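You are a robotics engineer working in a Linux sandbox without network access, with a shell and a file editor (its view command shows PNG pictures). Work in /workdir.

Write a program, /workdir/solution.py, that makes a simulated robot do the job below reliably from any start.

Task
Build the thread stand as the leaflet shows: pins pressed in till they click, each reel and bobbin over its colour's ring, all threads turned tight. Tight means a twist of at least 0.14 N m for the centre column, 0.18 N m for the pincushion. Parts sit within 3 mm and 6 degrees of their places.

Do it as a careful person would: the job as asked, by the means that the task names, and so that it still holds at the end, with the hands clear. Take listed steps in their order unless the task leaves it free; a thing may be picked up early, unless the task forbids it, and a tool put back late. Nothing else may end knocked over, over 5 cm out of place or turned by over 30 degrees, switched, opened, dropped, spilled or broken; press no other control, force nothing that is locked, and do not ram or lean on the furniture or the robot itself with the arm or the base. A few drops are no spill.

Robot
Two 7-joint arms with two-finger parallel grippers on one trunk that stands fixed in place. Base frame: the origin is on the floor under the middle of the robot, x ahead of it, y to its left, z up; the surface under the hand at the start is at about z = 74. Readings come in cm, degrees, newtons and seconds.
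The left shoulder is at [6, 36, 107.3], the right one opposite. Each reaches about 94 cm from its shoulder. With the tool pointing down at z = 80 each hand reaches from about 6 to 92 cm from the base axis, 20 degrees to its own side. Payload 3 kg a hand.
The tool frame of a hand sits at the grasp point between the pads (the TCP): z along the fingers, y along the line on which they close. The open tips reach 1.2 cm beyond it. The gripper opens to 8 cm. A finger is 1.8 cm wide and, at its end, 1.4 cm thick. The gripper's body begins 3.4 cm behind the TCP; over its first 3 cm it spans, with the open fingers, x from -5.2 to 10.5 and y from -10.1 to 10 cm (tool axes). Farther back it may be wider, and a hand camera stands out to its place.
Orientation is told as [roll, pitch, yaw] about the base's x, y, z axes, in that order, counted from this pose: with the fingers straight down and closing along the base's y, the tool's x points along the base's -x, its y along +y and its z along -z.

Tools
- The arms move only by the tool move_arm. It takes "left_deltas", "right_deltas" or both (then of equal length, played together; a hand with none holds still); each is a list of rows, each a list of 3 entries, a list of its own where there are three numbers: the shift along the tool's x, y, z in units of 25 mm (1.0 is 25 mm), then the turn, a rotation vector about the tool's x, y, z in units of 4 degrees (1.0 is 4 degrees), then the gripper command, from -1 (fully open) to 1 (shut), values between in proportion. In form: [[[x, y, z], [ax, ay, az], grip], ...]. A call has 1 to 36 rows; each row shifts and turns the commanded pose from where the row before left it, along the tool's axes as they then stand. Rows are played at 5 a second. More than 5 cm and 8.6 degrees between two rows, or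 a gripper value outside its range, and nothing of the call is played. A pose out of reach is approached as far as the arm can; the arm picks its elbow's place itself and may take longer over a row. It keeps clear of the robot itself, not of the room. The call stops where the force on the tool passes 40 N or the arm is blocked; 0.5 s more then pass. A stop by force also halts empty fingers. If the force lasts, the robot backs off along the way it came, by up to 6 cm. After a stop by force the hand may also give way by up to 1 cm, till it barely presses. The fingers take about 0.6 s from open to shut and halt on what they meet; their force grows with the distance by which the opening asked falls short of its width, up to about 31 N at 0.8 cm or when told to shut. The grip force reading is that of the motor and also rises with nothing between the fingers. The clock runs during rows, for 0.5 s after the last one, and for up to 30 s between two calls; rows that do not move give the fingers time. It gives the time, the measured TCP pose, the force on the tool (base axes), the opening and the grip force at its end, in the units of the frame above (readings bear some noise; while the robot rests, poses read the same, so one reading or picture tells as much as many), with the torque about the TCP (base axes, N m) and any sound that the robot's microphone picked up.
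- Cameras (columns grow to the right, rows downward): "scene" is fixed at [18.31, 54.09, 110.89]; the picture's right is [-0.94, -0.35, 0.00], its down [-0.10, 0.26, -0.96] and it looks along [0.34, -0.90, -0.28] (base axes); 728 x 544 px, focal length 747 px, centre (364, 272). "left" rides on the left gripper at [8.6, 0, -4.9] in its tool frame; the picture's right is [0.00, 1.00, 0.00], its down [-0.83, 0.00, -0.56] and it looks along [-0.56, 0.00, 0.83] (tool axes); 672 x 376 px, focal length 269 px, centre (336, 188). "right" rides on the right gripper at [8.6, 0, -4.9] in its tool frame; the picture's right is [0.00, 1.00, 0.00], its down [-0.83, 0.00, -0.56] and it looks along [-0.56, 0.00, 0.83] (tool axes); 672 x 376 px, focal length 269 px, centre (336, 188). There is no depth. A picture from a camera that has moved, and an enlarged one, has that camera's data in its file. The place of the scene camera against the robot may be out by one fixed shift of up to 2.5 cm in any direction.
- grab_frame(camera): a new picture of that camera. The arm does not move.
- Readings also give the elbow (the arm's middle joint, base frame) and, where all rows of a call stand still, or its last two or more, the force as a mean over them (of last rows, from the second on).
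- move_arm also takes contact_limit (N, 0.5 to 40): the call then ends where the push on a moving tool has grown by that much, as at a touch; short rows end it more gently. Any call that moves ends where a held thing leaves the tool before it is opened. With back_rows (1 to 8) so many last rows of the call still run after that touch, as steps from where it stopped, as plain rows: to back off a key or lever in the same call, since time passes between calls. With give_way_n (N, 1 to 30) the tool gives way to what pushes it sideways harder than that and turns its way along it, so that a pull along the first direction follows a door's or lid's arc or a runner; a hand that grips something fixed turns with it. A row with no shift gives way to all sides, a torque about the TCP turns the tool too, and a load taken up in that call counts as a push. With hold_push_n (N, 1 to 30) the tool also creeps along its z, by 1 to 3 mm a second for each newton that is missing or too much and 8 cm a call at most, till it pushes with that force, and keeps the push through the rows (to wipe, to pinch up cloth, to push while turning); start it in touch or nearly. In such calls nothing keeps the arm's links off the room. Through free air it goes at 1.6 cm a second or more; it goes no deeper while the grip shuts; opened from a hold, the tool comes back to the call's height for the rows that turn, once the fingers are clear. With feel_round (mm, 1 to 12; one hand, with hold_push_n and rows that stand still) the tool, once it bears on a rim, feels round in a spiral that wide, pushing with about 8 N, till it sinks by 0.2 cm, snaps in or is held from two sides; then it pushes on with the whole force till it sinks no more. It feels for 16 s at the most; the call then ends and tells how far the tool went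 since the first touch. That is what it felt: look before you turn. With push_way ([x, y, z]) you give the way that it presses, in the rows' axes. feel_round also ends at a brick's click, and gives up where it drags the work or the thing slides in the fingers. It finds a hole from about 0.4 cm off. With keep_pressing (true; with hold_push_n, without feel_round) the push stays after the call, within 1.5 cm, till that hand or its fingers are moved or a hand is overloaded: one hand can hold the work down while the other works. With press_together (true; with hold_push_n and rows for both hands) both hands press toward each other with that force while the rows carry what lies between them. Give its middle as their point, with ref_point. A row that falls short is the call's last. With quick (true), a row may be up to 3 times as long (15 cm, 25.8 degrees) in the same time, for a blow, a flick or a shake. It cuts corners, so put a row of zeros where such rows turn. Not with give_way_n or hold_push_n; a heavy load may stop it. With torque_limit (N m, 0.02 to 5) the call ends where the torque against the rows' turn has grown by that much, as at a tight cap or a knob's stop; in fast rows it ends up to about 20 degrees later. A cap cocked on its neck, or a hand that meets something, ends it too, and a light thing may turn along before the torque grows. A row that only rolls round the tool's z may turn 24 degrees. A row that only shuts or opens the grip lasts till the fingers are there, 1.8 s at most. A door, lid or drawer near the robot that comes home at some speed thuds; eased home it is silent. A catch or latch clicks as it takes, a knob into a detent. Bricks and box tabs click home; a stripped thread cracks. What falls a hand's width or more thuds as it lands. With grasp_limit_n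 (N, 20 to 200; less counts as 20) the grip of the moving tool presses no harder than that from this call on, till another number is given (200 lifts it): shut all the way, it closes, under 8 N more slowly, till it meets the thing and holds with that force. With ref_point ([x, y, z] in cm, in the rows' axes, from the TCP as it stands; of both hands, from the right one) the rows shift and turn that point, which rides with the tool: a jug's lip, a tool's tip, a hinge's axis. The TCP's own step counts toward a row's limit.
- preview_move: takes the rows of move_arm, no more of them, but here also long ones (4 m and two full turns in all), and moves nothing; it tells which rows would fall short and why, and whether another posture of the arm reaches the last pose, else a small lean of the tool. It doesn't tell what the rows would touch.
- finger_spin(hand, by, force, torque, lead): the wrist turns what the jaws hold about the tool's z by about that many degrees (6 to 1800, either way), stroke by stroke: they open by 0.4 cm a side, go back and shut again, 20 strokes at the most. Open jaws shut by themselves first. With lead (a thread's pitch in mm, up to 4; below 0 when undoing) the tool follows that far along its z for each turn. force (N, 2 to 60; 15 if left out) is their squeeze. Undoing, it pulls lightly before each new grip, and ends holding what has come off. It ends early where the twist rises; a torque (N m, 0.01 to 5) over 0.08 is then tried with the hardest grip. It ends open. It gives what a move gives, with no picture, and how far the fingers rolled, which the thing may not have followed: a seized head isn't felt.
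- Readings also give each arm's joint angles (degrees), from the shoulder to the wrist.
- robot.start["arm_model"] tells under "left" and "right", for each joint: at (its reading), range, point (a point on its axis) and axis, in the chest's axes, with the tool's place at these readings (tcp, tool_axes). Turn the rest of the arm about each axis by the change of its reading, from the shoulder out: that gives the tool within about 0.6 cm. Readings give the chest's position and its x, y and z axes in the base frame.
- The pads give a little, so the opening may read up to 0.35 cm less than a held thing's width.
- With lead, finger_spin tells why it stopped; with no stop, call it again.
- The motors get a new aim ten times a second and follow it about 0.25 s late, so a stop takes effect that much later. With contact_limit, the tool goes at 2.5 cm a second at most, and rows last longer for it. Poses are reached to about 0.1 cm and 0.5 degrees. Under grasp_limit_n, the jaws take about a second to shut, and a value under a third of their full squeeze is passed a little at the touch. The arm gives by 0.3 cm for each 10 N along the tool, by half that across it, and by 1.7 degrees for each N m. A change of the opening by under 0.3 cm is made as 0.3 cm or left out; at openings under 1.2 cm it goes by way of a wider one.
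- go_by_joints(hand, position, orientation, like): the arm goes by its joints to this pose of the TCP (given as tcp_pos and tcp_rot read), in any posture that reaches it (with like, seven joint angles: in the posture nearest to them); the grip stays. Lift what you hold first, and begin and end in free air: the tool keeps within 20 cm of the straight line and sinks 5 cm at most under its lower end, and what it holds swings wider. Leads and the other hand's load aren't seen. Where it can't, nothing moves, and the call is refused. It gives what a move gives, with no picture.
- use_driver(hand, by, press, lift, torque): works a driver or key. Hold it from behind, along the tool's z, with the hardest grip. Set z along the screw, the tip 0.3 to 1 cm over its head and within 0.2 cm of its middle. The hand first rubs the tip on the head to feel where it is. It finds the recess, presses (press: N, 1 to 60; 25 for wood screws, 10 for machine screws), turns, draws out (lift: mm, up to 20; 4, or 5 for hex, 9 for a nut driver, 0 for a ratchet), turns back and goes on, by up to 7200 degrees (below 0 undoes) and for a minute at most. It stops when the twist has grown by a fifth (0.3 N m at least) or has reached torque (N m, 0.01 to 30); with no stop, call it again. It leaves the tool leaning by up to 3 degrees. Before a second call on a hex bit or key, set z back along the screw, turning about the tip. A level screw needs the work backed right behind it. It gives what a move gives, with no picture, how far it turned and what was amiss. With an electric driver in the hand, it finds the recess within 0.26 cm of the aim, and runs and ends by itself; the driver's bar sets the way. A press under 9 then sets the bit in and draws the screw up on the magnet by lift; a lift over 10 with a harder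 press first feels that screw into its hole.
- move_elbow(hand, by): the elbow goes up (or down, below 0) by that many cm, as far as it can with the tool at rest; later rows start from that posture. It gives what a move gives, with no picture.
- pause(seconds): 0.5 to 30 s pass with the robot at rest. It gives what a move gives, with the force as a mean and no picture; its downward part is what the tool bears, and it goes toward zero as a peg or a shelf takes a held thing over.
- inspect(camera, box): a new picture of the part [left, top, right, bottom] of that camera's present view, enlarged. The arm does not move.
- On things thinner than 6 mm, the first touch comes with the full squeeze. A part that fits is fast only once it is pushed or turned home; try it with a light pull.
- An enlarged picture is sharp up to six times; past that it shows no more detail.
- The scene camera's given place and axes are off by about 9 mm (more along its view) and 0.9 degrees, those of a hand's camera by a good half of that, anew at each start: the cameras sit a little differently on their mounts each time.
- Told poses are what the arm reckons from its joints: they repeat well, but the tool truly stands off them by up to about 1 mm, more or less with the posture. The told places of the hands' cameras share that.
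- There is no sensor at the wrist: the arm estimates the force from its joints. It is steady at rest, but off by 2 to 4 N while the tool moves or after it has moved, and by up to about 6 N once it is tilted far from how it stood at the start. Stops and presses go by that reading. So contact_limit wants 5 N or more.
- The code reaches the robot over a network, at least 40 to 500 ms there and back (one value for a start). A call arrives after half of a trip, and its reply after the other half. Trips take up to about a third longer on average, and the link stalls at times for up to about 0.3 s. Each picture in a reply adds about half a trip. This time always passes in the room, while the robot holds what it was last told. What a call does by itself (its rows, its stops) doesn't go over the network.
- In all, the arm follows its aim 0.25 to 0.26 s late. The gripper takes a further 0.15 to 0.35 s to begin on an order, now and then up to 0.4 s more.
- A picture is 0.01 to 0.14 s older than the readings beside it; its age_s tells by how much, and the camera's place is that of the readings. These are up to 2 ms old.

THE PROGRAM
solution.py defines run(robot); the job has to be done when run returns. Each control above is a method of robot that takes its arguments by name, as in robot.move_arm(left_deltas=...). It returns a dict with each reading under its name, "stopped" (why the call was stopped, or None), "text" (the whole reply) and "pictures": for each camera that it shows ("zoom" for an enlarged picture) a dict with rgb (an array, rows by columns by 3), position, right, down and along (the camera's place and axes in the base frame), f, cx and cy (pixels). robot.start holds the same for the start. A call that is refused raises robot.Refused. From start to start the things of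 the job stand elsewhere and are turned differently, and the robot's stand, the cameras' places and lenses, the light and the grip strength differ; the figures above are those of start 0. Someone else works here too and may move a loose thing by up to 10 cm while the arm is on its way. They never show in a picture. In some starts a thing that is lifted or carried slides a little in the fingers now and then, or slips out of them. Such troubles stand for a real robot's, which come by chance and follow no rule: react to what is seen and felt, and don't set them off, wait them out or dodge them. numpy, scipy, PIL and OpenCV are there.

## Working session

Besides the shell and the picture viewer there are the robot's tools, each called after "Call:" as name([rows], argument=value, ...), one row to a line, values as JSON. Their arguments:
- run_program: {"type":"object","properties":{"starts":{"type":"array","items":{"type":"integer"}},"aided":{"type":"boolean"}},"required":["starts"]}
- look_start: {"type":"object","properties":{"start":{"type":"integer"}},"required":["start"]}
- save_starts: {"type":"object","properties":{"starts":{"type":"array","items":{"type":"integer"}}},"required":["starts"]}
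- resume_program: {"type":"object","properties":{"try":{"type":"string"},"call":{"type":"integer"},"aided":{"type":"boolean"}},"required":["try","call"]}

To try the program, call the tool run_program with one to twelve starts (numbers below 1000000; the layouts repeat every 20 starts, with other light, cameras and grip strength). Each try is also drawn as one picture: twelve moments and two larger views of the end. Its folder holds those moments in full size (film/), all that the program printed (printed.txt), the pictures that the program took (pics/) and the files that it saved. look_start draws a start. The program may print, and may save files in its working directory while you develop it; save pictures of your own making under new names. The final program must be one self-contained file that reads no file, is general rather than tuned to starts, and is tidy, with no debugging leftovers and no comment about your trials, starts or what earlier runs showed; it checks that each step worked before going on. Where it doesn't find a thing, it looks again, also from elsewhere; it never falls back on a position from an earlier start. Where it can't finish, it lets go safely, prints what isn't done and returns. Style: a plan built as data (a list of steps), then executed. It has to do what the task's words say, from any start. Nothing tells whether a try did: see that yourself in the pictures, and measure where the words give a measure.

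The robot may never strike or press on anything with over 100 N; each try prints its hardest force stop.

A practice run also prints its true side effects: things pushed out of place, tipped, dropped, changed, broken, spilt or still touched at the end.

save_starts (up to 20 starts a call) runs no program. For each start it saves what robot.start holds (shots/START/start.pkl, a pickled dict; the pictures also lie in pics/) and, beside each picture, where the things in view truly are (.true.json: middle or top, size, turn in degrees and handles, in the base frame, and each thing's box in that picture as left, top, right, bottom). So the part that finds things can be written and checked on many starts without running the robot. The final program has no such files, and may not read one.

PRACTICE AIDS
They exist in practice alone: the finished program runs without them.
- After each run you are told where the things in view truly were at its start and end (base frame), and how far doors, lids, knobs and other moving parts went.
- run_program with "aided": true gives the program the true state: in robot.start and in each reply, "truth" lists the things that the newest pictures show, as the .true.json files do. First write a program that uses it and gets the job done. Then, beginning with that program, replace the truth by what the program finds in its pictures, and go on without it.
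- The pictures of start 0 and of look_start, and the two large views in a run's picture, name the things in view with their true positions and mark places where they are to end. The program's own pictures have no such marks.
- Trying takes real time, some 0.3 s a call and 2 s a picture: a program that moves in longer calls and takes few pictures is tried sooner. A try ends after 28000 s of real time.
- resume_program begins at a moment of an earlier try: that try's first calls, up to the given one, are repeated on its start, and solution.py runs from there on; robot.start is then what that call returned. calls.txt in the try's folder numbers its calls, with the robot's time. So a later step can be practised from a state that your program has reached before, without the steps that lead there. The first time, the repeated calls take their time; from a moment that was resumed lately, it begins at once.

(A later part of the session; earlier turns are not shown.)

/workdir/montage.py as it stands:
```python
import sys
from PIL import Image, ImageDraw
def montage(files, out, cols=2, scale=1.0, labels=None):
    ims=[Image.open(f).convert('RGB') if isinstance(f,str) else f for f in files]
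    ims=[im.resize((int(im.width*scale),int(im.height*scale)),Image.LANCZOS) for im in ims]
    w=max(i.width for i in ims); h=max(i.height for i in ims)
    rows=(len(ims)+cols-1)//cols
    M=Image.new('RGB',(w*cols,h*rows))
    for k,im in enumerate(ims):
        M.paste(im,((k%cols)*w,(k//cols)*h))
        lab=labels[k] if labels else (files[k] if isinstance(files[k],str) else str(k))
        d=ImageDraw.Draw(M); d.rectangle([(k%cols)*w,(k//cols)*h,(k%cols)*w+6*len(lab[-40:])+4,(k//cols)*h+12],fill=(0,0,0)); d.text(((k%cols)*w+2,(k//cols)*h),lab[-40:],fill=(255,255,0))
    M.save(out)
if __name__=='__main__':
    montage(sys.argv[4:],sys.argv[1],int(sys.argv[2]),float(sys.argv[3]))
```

View /workdir/pics/m2.png

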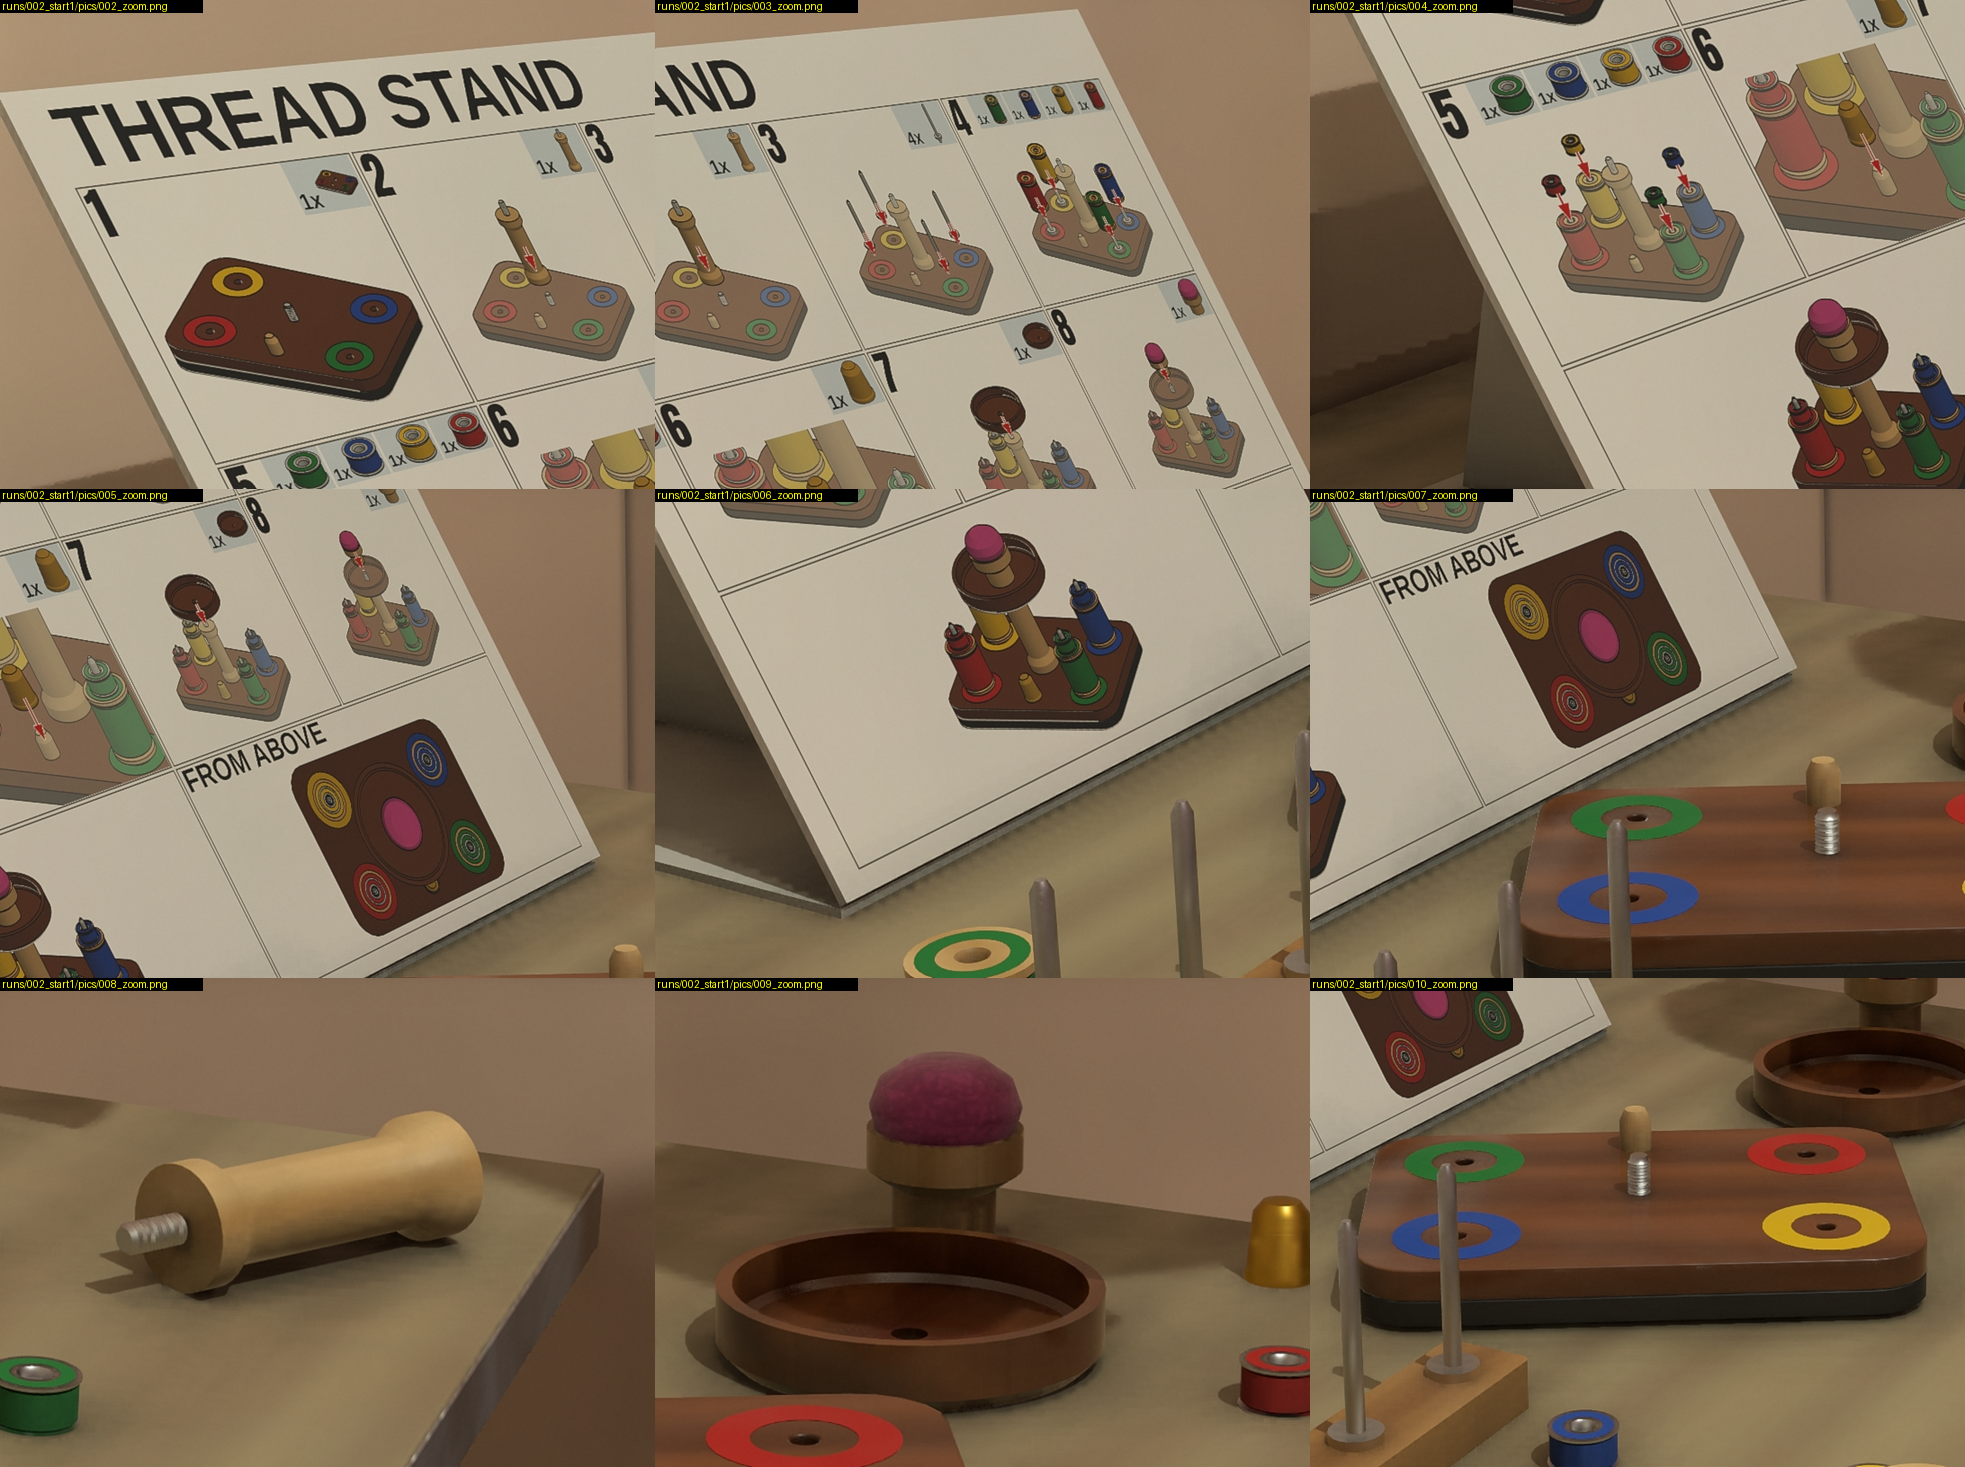

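```bash
cd /workdir; python3 montage.py pics/m1.png 3 0.85 shots/{10,11,12,13,14,15,16,17,19}/pics/000_scene.png
```

```text
(no output)
```

View /workdir/pics/m1.png

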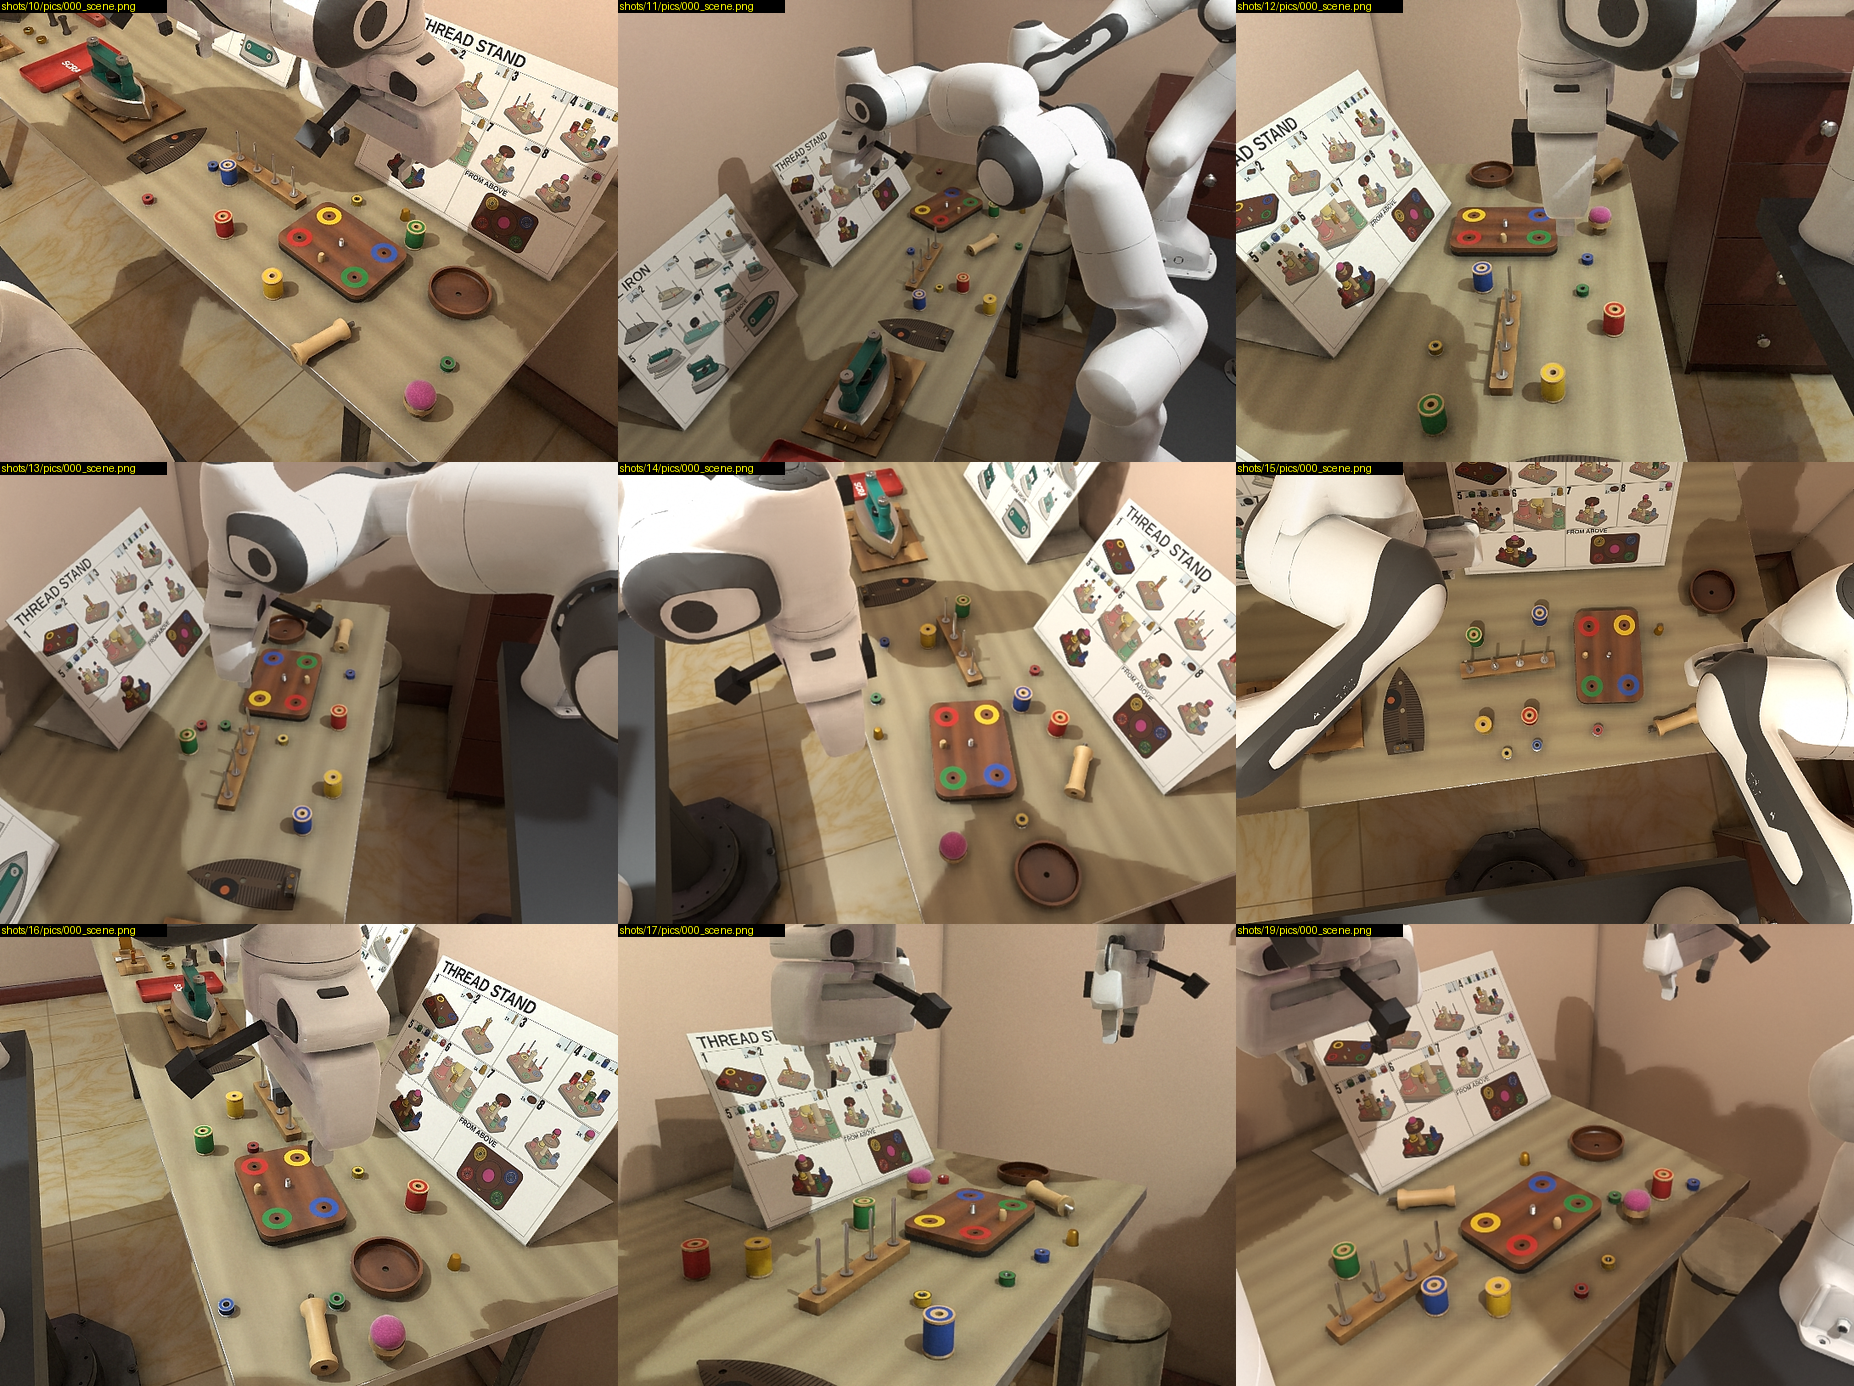

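```bash
cd /workdir; mkdir -p dev; cat > dev/lib0.py <<'EOF'
import numpy as np, pickle
from scipy.spatial.transform import Rotation as Rot
R0=np.diag([-1.,1,-1])
def rz(a): return Rot.from_euler('z',a,degrees=True).as_matrix()
def ry(a): return Rot.from_euler('y',a,degrees=True).as_matrix()
def rx(a): return Rot.from_euler('x',a,degrees=True).as_matrix()
def tool(yaw,tilt=0): return rz(yaw)@R0@ry(tilt)
class B:
    def __init__(s,robot):
        s.r=robot; s.last=robot.start; s.g={'left':-1,'right':-1}; s.log=[]
    def pose(s,h):
        return np.array(s.last[h+'_tcp_pos'],float),Rot.from_euler('xyz',s.last[h+'_tcp_rot'],degrees=True).as_matrix()@R0
    def call(s,name,**k):
        r=getattr(s.r,name)(**k)
        if 'left_tcp_pos' in r: s.last=r
        return r
    def rows(s,h,p,R,step=4.0,turn=8.0):
        p0,Ra=s.pose(h); p=np.array(p,float)
        rv=Rot.from_matrix(Ra.T@R).as_rotvec(degrees=True)
        n=int(max(1,np.ceil(np.linalg.norm(p-p0)/step),np.ceil(np.linalg.norm(rv)/turn)))
        out=[];Rc=Ra
        for i in range(n):
            out.append([(Rc.T@(p-p0)/n/2.5).tolist(),(rv/n/4).tolist(),s.g[h]])
            Rc=Rc@Rot.from_rotvec(rv/n,degrees=True).as_matrix()
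        return out
    def go(s,h,p,R=None,step=4.0,turn=8.0,show=True,**k):
        if R is None: R=s.pose(h)[1]
        rows=s.rows(h,p,R,step,turn)
        for i in range(0,len(rows),36):
            r=s.call('move_arm',**{h+'_deltas':rows[i:i+36]},**k)
        q,Q=s.pose(h)
        if show: print('go',h,np.round(p,2),'err',np.round(q-p,2),np.round(Rot.from_matrix(Q@R.T).as_rotvec(degrees=True),1),'F',r[h+'_ft_force'],'M',r[h+'_moment'],'w',r[h+'_grip_width'],'stop',r['stopped'],s.extra(r))
        return r
    def extra(s,r):
        return [l for l in r['text'].split('\n') if not l.startswith(('left_','right_','chest','t:'))]
    def grip(s,h,w,n=1,**k):
        s.g[h]=float(np.clip(1-w/4,-1,1))
        r=s.call('move_arm',**{h+'_deltas':[[[0,0,0],[0,0,0],s.g[h]]]*n},**k)
        print('grip',h,w,'->',r[h+'_grip_width'],r[h+'_grasp_force'],'F',r[h+'_ft_force'],r['stopped'],s.extra(r))
        return r
    def still(s,h,n,**k):
        r=s.call('move_arm',**{h+'_deltas':[[[0,0,0],[0,0,0],s.g[h]]]*n},**k)
        s.show(h,r,'still');return r
    def show(s,h,r,tag=''):
        print(tag,'t',r['t'],r[h+'_tcp_pos'],r[h+'_tcp_rot'],'F',r[h+'_ft_force'],'M',r[h+'_moment'],'w',r[h+'_grip_width'],r[h+'_grasp_force'],'stop',r['stopped'],s.extra(r))
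    def pic(s,c):
        r=s.call('grab_frame',camera=c); return r['pictures'][c]
    def zoom(s,c,full,P,half):
        u=proj(full,P)
        d=(np.array(P)-full['position'])@full['along']
        hp=half*full['f']/d
        H,W=full['rgb'].shape[:2]
        hw=hp*W/H
        box=[int(max(0,u[0]-hw)),int(max(0,u[1]-hp)),int(min(W,u[0]+hw)),int(min(H,u[1]+hp))]
        r=s.call('inspect',camera=c,box=box); return r['pictures']['zoom']
def proj(c,P):
    d=np.asarray(P,float)-c['position']
    z=d@c['along']
    return np.stack([c['cx']+c['f']*(d@c['right'])/z,c['cy']+c['f']*(d@c['down'])/z],-1)
def camat(h,b,cam,look,yaw,tilt):
    R=tool(yaw,tilt)
    return np.array(cam)-R@np.array([8.6,0,-4.9]),R
def truth(r,name):
    return [t for t in r['truth'] if t['name']==name]
EOF
cat > solution.py <<'EOF'
import sys; sys.path.insert(0,'/workdir/dev')
from lib0 import *
def run(robot):
    b=B(robot); c=robot.start['pictures']['scene']
    P=c['position']+48*c['along']
    z=c['down']; 
    # side view: tool y along the view
    y=-c['along']; R=np.stack([np.cross(y,z),y,z],1)
    print(R)
    for k,(Rk,w) in enumerate([(R,8),(R@rz(90),8),(R@rz(90),2),(R@rz(90),0)]):
        b.go('left',P+z*6,Rk); b.go('left',P+z*6,Rk)
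        b.grip('left',w)
        f=b.pic('scene'); p,Q=b.pose('left')
        print('POSE',p.tolist(),Q.tolist())
        b.zoom('scene',f,p,4.0)
        l=b.pic('left')
        print('cam in tool',Q.T@(l['position']-p),Q.T@l['right'],Q.T@l['down'],Q.T@l['along'])
    print(b.last['text'])
    r=b.call('grab_frame',camera='left'); print(r.keys(), r['text'])
    r=b.call('preview_move',right_deltas=[[[-30,0,0],[0,0,0],-1]]); print(r.keys(), r['text'])
    r=b.call('preview_move',right_deltas=[[[-3,0,0],[0,0,0],-1]]); print(r.keys(), r['text'])
    r=b.call('preview_move',right_deltas=[[[0,0,0],[0,0,20],-1]]*3); print(r.keys(), r['text'])
EOF
```

```text
(no output)
```

Call:
run_program(starts=[0], aided=true)

```text
start 0: the program ran to its end; ended at 18 s after 28 calls; force stops 0; side effects: none; picture: runs/003_start0/film.png
truly, at the start (base frame, cm): stand base middle [46.0, -26.5, 75.8], turned -90.0 degrees; red reel middle [36.3, -7.9, 76.1], turned 138.0 degrees; red bobbin middle [42.3, -3.5, 74.6], turned 121.0 degrees; yellow reel middle [53.7, -13.3, 76.1], turned 90.0 degrees; yellow bobbin middle [42.2, -11.5, 74.6], turned 82.0 degrees; blue reel middle [60.7, 9.6, 76.1], turned 173.0 degrees; blue bobbin middle [33.8, -33.5, 74.6], turned 58.0 degrees; green reel middle [35.8, 0.4, 76.1], turned -91.0 degrees; green bobbin middle [44.7, -39.9, 74.6], turned 132.0 degrees; thimble middle [43.3, -57.0, 75.1], turned 34.0 degrees; button dish middle [48.6, -48.4, 74.9], turned 3.0 degrees; reel pin middle [49.5, 3.5, 78.4], turned 90.0 degrees; reel pin middle [49.5, -1.5, 78.4], turned 90.0 degrees; reel pin middle [49.5, -6.5, 78.4], turned 90.0 degrees; reel pin middle [49.5, -11.5, 78.4], turned 90.0 degrees; centre column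 middle [36.0, -40.5, 75.6], turned -46.0 degrees
truly, at the end (base frame, cm): stand base middle [46.0, -26.5, 75.8], turned -90.0 degrees; red reel middle [36.3, -7.9, 76.1], turned 138.0 degrees; red bobbin middle [42.3, -3.5, 74.6], turned 121.0 degrees; yellow reel middle [53.7, -13.3, 76.1], turned 90.0 degrees; yellow bobbin middle [42.2, -11.5, 74.6], turned 82.0 degrees; blue reel middle [60.7, 9.6, 76.1], turned 173.0 degrees; blue bobbin middle [33.8, -33.5, 74.6], turned 58.0 degrees; green reel middle [35.8, 0.4, 76.1], turned -91.0 degrees; green bobbin middle [44.7, -39.9, 74.6], turned 132.0 degrees; thimble middle [43.3, -57.0, 75.1], turned 34.0 degrees; button dish middle [48.6, -48.4, 74.9], turned 3.0 degrees; reel pin middle [49.5, 3.5, 78.4], turned 90.0 degrees; reel pin middle [49.5, -1.5, 78.4], turned 90.0 degrees; reel pin middle [49.5, -6.5, 78.4], turned 90.0 degrees; reel pin middle [49.5, -11.5, 78.4], turned 90.0 degrees; centre column middle [36.0, -40.5, 75.6], turned -46.0 degrees
7604e-04] [-0.82761995  0.00083516 -0.5613887 ] [-5.61473942e-01  8.23876046e-04  8.27513881e-01]
go left [33.86 12.46 91.77] err [-0.02  0.05  0.02] [ 0.1 -0.1  0.1] F [-0.5, 0.0, -0.8] M [0.17, -0.06, -0.14] w 2.02 stop None ["left joints allow a turn about the tool's z of: [190.0, -140.0]"]
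go left [33.86 12.46 91.77] err [-0.   -0.05  0.04] [ 0.1 -0.1  0.1] F [0.1, 0.6, -0.4] M [0.12, -0.01, -0.11] w 2.02 stop None ["left joints allow a turn about the tool's z of: [190.0, -140.0]"]
grip left 0 -> 0.0 22.3 F [0.3, -1.2, -2.2] None ["left joints allow a turn about the tool's z of: [190.0, -140.0]"]
POSE [33.87, 12.41, 91.81] [[-0.33630193690092464, 0.9359672609531868, -0.10424151601197904], [0.8994803888844349, 0.3520232123040505, 0.2588719529254635], [0.2789911060392293, -0.006704060182199628, -0.9602702839972094]]
cam in tool [ 8.57769770e+00  6.55840776e-03 -4.97458130e+00] [9.28217702e-05 9.99964050e-01 2.29906922e-05] [-8.27521236e-01 -2.81402521e-05 -5.61478248e-01] [-5.61387767e-01  7.46656083e-05  8.27555865e-01]
t: 16.4
left_tcp_pos: [33.87, 12.41, 91.81]
left_tcp_rot: [-0.4, 16.2, -69.5]
left_ft_force: [0.3, -1.2, -2.2]
left_mean force: [0.18, -0.89, -1.74]
left_moment: [0.29, 0.02, -0.1]
left_grip_width: 0.0
left_grasp_force: 22.3
left_joint angles: [43.2, -8.3, -0.3, 151.4, -8.7, 52.0, -20.3]
left_elbow: [8.69, 33.59, 139.8]
right_tcp_pos: [47.11, -51.07, 107.65]
right_tcp_rot: [0.0, 0.0, 0.1]
right_ft_force: [-0.3, 0.4, 0.5]
right_mean force: [-0.43, 0.4, 0.44]
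right_moment: [0.05, 0.06, -0.01]
right_grip_width: 7.99
right_grasp_force: 0.0
right_joint angles: [-19.9, -19.2, -0.3, 138.4, -0.1, 60.8, -20.1]
right_elbow: [3.6, -35.19, 139.9]
left joints allow a turn about the tool's z of: [190.0, -140.0]
chest position: [0.01, 0.0, 107.29]
chest axes: [[1.0, 0.0, 0.0], [0.0, 1.0, 0.0], [0.0, 0.0, 1.0]]
dict_keys(['stopped', 'text', 'taken', 'truth', 'pictures']) taken
dict_keys(['stopped', 'text', 'right hand would fall short', 'truth', 'pictures']) right hand would fall short: row 1 (row 1: the arm is stretched; short by 39.9 cm and 0.0 degrees; no clear posture reaches the last pose from here)
dict_keys(['stopped', 'text', 'every row is in reach', 'truth', 'pictures']) every row is in reach
dict_keys(['stopped', 'text', 'right hand would fall short', 'truth', 'pictures']) right hand would fall short: row 3 (row 3: joint 2, 7 at its end (1 is at the shoulder); short by 0.1 cm and 45.0 degrees; another posture of the arm reaches the last pose)
```

```bash
cd /workdir; cut -c1-330 runs/003_start0/printed.txt | head -34; ls runs/003_start0/pics/*.png; python3 montage.py pics/m2.png 3 0.85 $(ls runs/003_start0/pics/*scene.png | sed -n 2,3p) $(ls runs/003_start0/pics/*zoom.png)
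```

```text
[[-9.3675682e-01 -3.3620000e-01 -9.7400000e-02]
 [-3.5001678e-01  8.9980000e-01  2.6060000e-01]
 [ 2.6800000e-05  2.7820000e-01 -9.6050000e-01]]
go left [33.86 12.46 91.77] err [-0.    0.04 -0.  ] [-0.1 -0.1 -0.1] F [0.1, -0.8, -1.8] M [0.24, 0.05, -0.02] w 7.99 stop None ["left joints allow a turn about the tool's z of: [280.0, -50.0]"]
go left [33.86 12.46 91.77] err [ 0.05 -0.    0.02] [ 0.   0.1 -0.1] F [-0.6, -1.5, -2.8] M [0.33, -0.02, -0.02] w 7.99 stop None ["left joints allow a turn about the tool's z of: [280.0, -50.0]"]
grip left 8 -> 7.99 0.1 F [-0.6, -1.5, -2.6] None ["left joints allow a turn about the tool's z of: [280.0, -50.0]"]
POSE [33.9, 12.46, 91.79] [[-0.9372805619301475, -0.33427514430471494, -0.09881941169612718], [-0.34857151641636164, 0.9002357067751516, 0.2609091224741691], [0.001745328365898309, 0.27899068111158276, -0.9602922230663904]]
cam in tool [ 8.5871716  -0.01987319 -4.97823151] [-3.73835454e-04  9.99962977e-01 -1.25274929e-04] [-8.26455916e-01 -4.52915198e-04 -5.62921143e-01] [-5.62955894e-01 -8.35445893e-05  8.26513149e-01]
go left [33.86 12.46 91.77] err [-0.01 -0.05  0.02] [0. 0. 0.] F [0.0, 1.1, -1.8] M [0.12, 0.07, -0.11] w 7.99 stop None ["left joints allow a turn about the tool's z of: [190.0, -140.0]"]
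go left [33.86 12.46 91.77] err [-0.   -0.04  0.02] [ 0.1 -0.1  0.3] F [0.3, 1.0, -1.9] M [0.14, 0.09, -0.1] w 7.99 stop None ["left joints allow a turn about the tool's z of: [190.0, -140.0]"]
grip left 8 -> 7.99 0.0 F [0.0, 1.1, -1.6] None ["left joints allow a turn about the tool's z of: [190.0, -140.0]"]
POSE [33.86, 12.42, 91.79] [[-0.34100697374045336, 0.934997165196148, -0.09743995553952728], [0.89770719425177, 0.3546512258627483, 0.2614274304327391], [0.2789911060392292, 0.0016760278092049774, -0.9602922230663904]]
cam in tool [ 8.58331629  0.01328837 -4.97276632] [ 8.01900886e-04  1.00008158e+00 -1.16886381e-07] [-8.27671142e-01  6.15494414e-04 -5.61195689e-01] [-5.61263391e-01  4.85814722e-04  8.27678597e-01]
go left [33.86 12.46 91.77] err [ 0.06  0.09 -0.08] [ 0.   0.  -0.2] F [-1.3, 0.1, -2.4] M [0.1, -0.1, -0.2] w 7.99 stop None ["left joints allow a turn about the tool's z of: [190.0, -140.0]"]
go left [33.86 12.46 91.77] err [-0.01 -0.07  0.05] [ 0.1 -0.1 -0.2] F [0.7, -0.4, -1.8] M [0.18, 0.1, -0.16] w 7.99 stop None ["left joints allow a turn about the tool's z of: [190.0, -140.0]"]
grip left 2 -> 2.02 0.0 F [-1.1, -1.2, -2.6] None ["left joints allow a turn about the tool's z of: [190.0, -140.0]"]
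POSE [33.86, 12.39, 91.81] [[-0.3378713133212023, 0.936229432676921, -0.09652680987195497], [0.898892061587827, 0.3513853160281934, 0.26176596664607327], [0.2789911060392293, 0.0016760278092050052, -0.9602922230663905]]
cam in tool [ 8.60129986  0.00922981 -4.94672169] [ 1.16958080e-03  1.00004900e+00 -2.05757604e-04] [-0.82761995  0.00083516 -0.5613887 ] [-5.61473942e-01  8.23876046e-04  8.27513881e-01]
go left [33.86 12.46 91.77] err [-0.02  0.05  0.02] [ 0.1 -0.1  0.1] F [-0.5, 0.0, -0.8] M [0.17, -0.06, -0.14] w 2.02 stop None ["left joints allow a turn about the tool's z of: [190.0, -140.0]"]
go left [33.86 12.46 91.77] err [-0.   -0.05  0.04] [ 0.1 -0.1  0.1] F [0.1, 0.6, -0.4] M [0.12, -0.01, -0.11] w 2.02 stop None ["left joints allow a turn about the tool's z of: [190.0, -140.0]"]
grip left 0 -> 0.0 22.3 F [0.3, -1.2, -2.2] None ["left joints allow a turn about the tool's z of: [190.0, -140.0]"]
POSE [33.87, 12.41, 91.81] [[-0.33630193690092464, 0.9359672609531868, -0.10424151601197904], [0.8994803888844349, 0.3520232123040505, 0.2588719529254635], [0.2789911060392293, -0.006704060182199628, -0.9602702839972094]]
cam in tool [ 8.57769770e+00  6.55840776e-03 -4.97458130e+00] [9.28217702e-05 9.99964050e-01 2.29906922e-05] [-8.27521236e-01 -2.81402521e-05 -5.61478248e-01] [-5.61387767e-01  7.46656083e-05  8.27555865e-01]
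t: 16.4
left_tcp_pos: [33.87, 12.41, 91.81]
left_tcp_rot: [-0.4, 16.2, -69.5]
left_ft_force: [0.3, -1.2, -2.2]
left_mean force: [0.18, -0.89, -1.74]
left_moment: [0.29, 0.02, -0.1]
left_grip_width: 0.0
left_grasp_force: 22.3
left_joint angles: [43.2, -8.3, -0.3, 151.4, -8.7, 52.0, -20.3]
left_elbow: [8.69, 33.59, 139.8]
right_tcp_pos: [47.11, -51.07, 107.65]
runs/003_start0/pics/000_left.png
runs/003_start0/pics/000_right.png
runs/003_start0/pics/000_scene.png
runs/003_start0/pics/004_scene.png
runs/003_start0/pics/005_zoom.png
runs/003_start0/pics/006_left.png
runs/003_start0/pics/011_scene.png
runs/003_start0/pics/012_zoom.png
runs/003_start0/pics/013_left.png
runs/003_start0/pics/017_scene.png
runs/003_start0/pics/018_zoom.png
runs/003_start0/pics/019_left.png
runs/003_start0/pics/023_scene.png
runs/003_start0/pics/024_zoom.png
runs/003_start0/pics/025_left.png
runs/003_start0/pics/026_left.png
```

View /workdir/pics/m2.png

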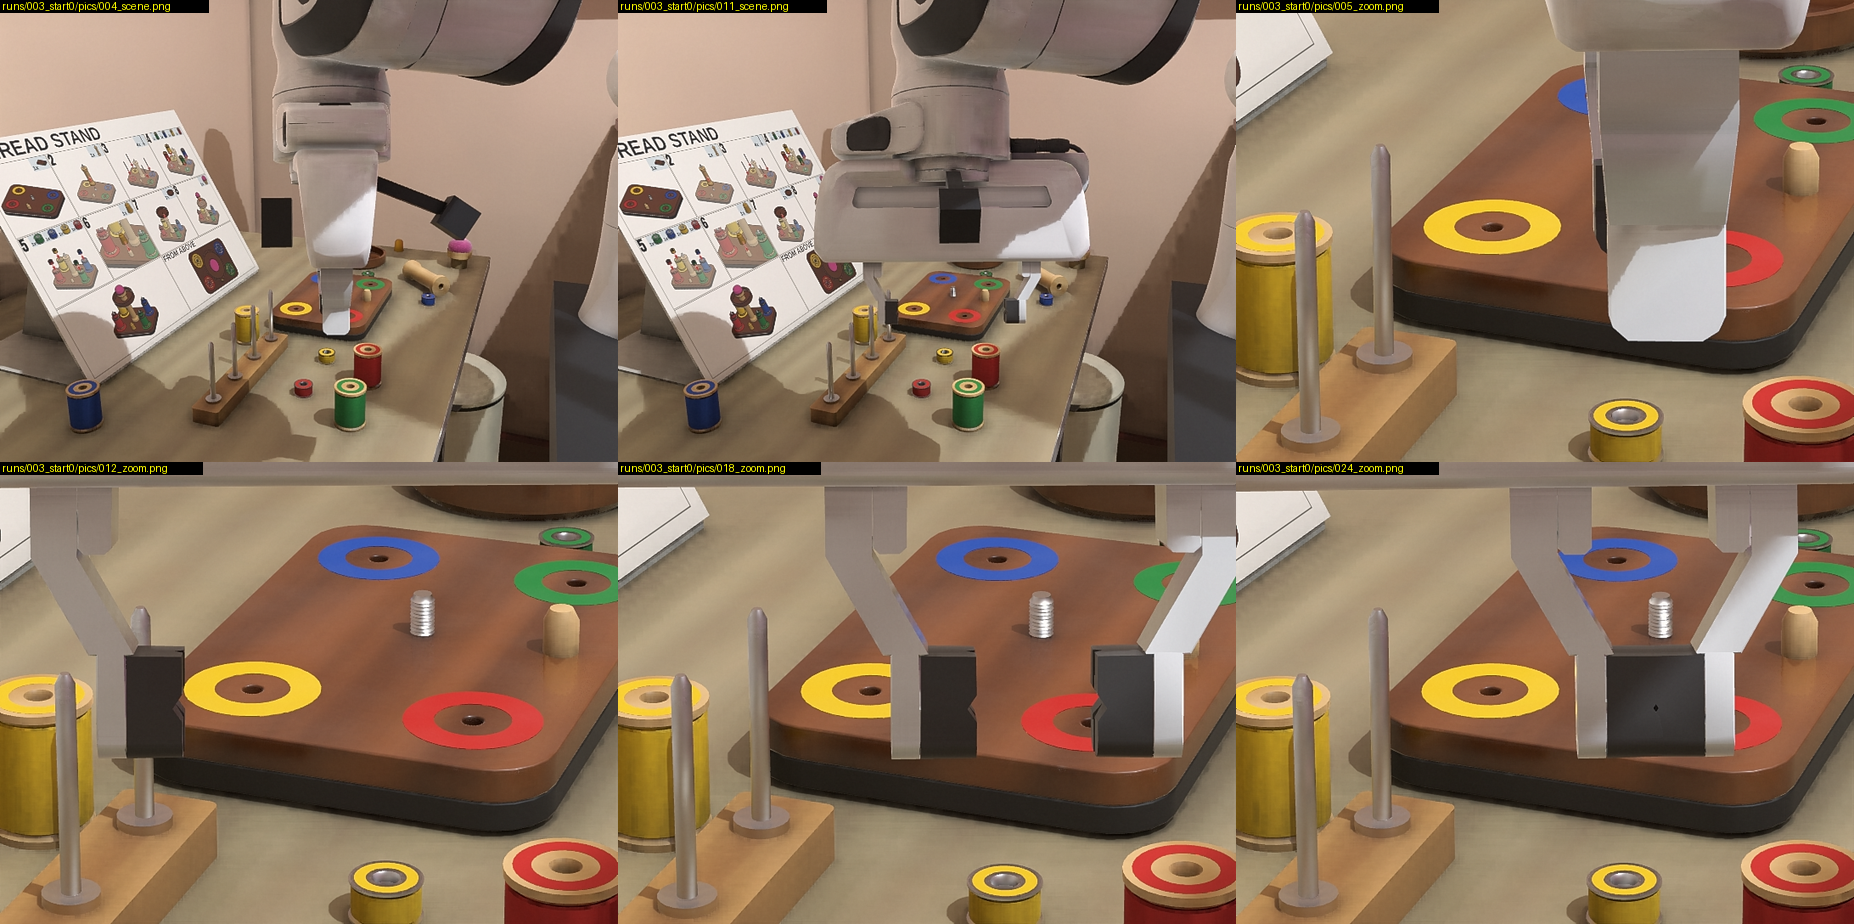

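```bash
cd /workdir; cat > solution.py <<'EOF'
import sys; sys.path.insert(0,'/workdir/dev')
from lib0 import *
def run(robot):
    b=B(robot); h='right'
    b.go('left',[45,25,105],tool(0))
    print(robot.start['arm_model']['right']['at'])
    # views of the base
    for yaw,tilt,cam in [(0,-20,(41,-26.5,97)),(90,-20,(46,-31,97)),(-60,0,(39,-14,97)),(150,0,(56,-32,97))]:
        p,R=camat(h,b,cam,None,yaw,tilt)
        b.go(h,p,R); f=b.pic(h); b.zoom(h,f,[46,-26.5,76],9)
    b.go(h,[40,-40,100],tool(0))
    things={'col':(36,-40.5,75.6,4),'bob':(44.7,-39.9,74.6,1.6),'dish':(48.6,-48.4,75,5),'thimble':(43.3,-57,75,2),'cush':(35,-51,77,5)}
    for n,(x,y,z,s) in things.items():
        p,R=camat(h,b,(x-14,y,z+11),None,0,15)
        b.go(h,p,R); f=b.pic(h); b.zoom(h,f,[x,y,z],s)
    b.go(h,[40,-30,100],tool(0))
    things={'reel':(36.3,-7.9,76.1,3),'ybob':(42.2,-11.5,74.6,1.6),'pin':(49.5,-11.5,78.5,4.5),'yreel':(53.7,-13.3,76,3),'peg':(44,-26.5,77,3)}
    for n,(x,y,z,s) in things.items():
        p,R=camat(h,b,(x-14,y,z+11),None,0,15)
        b.go(h,p,R); f=b.pic(h); b.zoom(h,f,[x,y,z],s)
EOF
```

```text
(no output)
```

Call:
run_program(starts=[0], aided=true)

```text
start 0: the program ran to its end; ended at 43 s after 45 calls; force stops 0; side effects: none; picture: runs/004_start0/film.png
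truly, at the start (base frame, cm): stand base middle [46.0, -26.5, 75.8], turned -90.0 degrees; red reel middle [36.3, -7.9, 76.1], turned 138.0 degrees; red bobbin middle [42.3, -3.5, 74.6], turned 121.0 degrees; yellow reel middle [53.7, -13.3, 76.1], turned 90.0 degrees; yellow bobbin middle [42.2, -11.5, 74.6], turned 82.0 degrees; blue reel middle [60.7, 9.6, 76.1], turned 173.0 degrees; blue bobbin middle [33.8, -33.5, 74.6], turned 58.0 degrees; green reel middle [35.8, 0.4, 76.1], turned -91.0 degrees; green bobbin middle [44.7, -39.9, 74.6], turned 132.0 degrees; thimble middle [43.3, -57.0, 75.1], turned 34.0 degrees; button dish middle [48.6, -48.4, 74.9], turned 3.0 degrees; reel pin middle [49.5, 3.5, 78.4], turned 90.0 degrees; reel pin middle [49.5, -1.5, 78.4], turned 90.0 degrees; reel pin middle [49.5, -6.5, 78.4], turned 90.0 degrees; reel pin middle [49.5, -11.5, 78.4], turned 90.0 degrees; centre column middle [36.0, -40.5, 75.6], turned -46.0 degrees
truly, at the end (base frame, cm): stand base middle [46.0, -26.5, 75.8], turned -90.0 degrees; red reel middle [38.0, -9.2, 76.1], turned 122.0 degrees; red bobbin middle [42.3, -3.5, 74.6], turned 121.0 degrees; yellow reel middle [53.7, -13.3, 76.1], turned 90.0 degrees; yellow bobbin middle [42.2, -11.5, 74.6], turned 82.0 degrees; blue reel middle [60.7, 9.6, 76.1], turned 173.0 degrees; blue bobbin middle [33.8, -33.5, 74.6], turned 58.0 degrees; green reel middle [35.8, 0.4, 76.1], turned -91.0 degrees; green bobbin middle [44.7, -39.9, 74.6], turned 132.0 degrees; button dish middle [48.6, -48.4, 74.9], turned 3.0 degrees; reel pin middle [49.5, 3.5, 78.4], turned 90.0 degrees; reel pin middle [49.5, -1.5, 78.4], turned 90.0 degrees; reel pin middle [49.5, -6.5, 78.4], turned 90.0 degrees; reel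 pin middle [49.5, -11.5, 78.4], turned 90.0 degrees; centre column middle [36.0, -40.5, 75.6], turned -46.0 degrees; pincushion middle [30.7, -50.8, 76.5], turned 164.0 degrees
t its end (1 is at the shoulder); short by 0.4 cm and 6.0 degrees)', "right joints allow a turn about the tool's z of: [0.0, -330.0]"]
go right [ 40 -40 100] err [0.   0.06 0.15] [0.3 0.  0.2] F [-0.1, 0.0, 0.7] M [-0.03, 0.09, -0.02] w 7.99 stop None ["right joints allow a turn about the tool's z of: [180.0, -250.0]"]
go right [ 29.04 -40.5   79.64] err [-0.04 -0.09  0.07] [-0.5 -0.1 -0.3] F [1.0, -0.1, -0.1] M [0.02, 0.19, -0.05] w 7.99 stop None ["right joints allow a turn about the tool's z of: [170.0, -180.0]"]
go right [ 37.74 -39.9   78.64] err [ 0.06  0.06 -0.02] [ 0.   0.1 -0.2] F [0.0, -0.2, -2.2] M [0.22, 0.08, 0.08] w 7.99 stop None ["right joints allow a turn about the tool's z of: [170.0, -200.0]"]
go right [ 41.64 -48.4   79.04] err [ 0.01 -0.07  0.01] [0.2 0.2 0.3] F [-0.7, -0.1, 0.4] M [-0.02, -0.02, -0.13] w 7.99 stop None ["right joints allow a turn about the tool's z of: [180.0, -180.0]"]
go right [ 36.34 -57.    79.04] err [-0.02  0.06 -0.04] [-0.1 -0.1  0. ] F [0.2, 0.5, 0.1] M [0.06, 0.14, 0.06] w 7.99 stop None ["right joints allow a turn about the tool's z of: [200.0, -170.0]"]
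go right [ 28.04 -51.    81.04] err [ 0.02  0.06 -0.02] [-0.3 -0.2  0.1] F [0.3, 0.6, 0.1] M [-0.05, -0.11, 0.03] w 7.99 stop None ["right joints allow a turn about the tool's z of: [190.0, -180.0]"]
go right [ 40 -30 100] err [ 0.09 -0.18  0.15] [ 0.1  0.1 -0.4] F [-0.1, -0.6, 0.9] M [0.1, 0.12, -0.02] w 7.99 stop None ["right joints allow a turn about the tool's z of: [160.0, -270.0]"]
go right [29.34 -7.9  80.14] err [-0.03  0.06  0.02] [ 0.2 -0.1 -0.1] F [0.2, -1.0, 0.9] M [0.05, 0.02, -0.12] w 7.99 stop None ["right joints allow a turn about the tool's z of: [120.0, -200.0]"]
go right [ 35.24 -11.5   78.64] err [-0.03  0.    0.01] [0.3 0.2 0.2] F [-0.5, -0.1, 1.1] M [-0.05, -0.05, 0.0] w 7.99 stop None ["right joints allow a turn about the tool's z of: [130.0, -190.0]"]
go right [ 42.54 -11.5   82.54] err [0.03 0.06 0.03] [-0.4 -0.1  0.1] F [-0.5, 1.0, -1.0] M [-0.21, 0.09, -0.06] w 7.99 stop None ["right joints allow a turn about the tool's z of: [130.0, -220.0]"]
go right [ 46.74 -13.3   80.04] err [ 0.04 -0.02 -0.  ] [0.1 0.3 0.2] F [0.0, 0.2, 0.2] M [-0.06, 0.11, 0.06] w 7.99 stop None ["right joints allow a turn about the tool's z of: [140.0, -190.0]"]
go right [ 37.04 -26.5   81.04] err [-0.18  0.02 -0.05] [-0.  -0.4 -0.3] F [0.1, 0.1, -0.5] M [0.06, 0.09, 0.03] w 7.99 stop None ["right joints allow a turn about the tool's z of: [150.0, -170.0]"]
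```

```bash
cd /workdir; ls runs/004_start0/pics/*zoom.png | tr '\n' ' '; python3 montage.py pics/m2.png 3 0.95 $(ls runs/004_start0/pics/*zoom.png | sed -n '1,2p;5,14p')
```

```text
runs/004_start0/pics/005_zoom.png runs/004_start0/pics/008_zoom.png runs/004_start0/pics/012_zoom.png runs/004_start0/pics/015_zoom.png runs/004_start0/pics/020_zoom.png runs/004_start0/pics/023_zoom.png runs/004_start0/pics/027_zoom.png runs/004_start0/pics/030_zoom.png runs/004_start0/pics/033_zoom.png runs/004_start0/pics/038_zoom.png runs/004_start0/pics/041_zoom.png runs/004_start0/pics/045_zoom.png runs/004_start0/pics/048_zoom.png runs/004_start0/pics/051_zoom.png 
```

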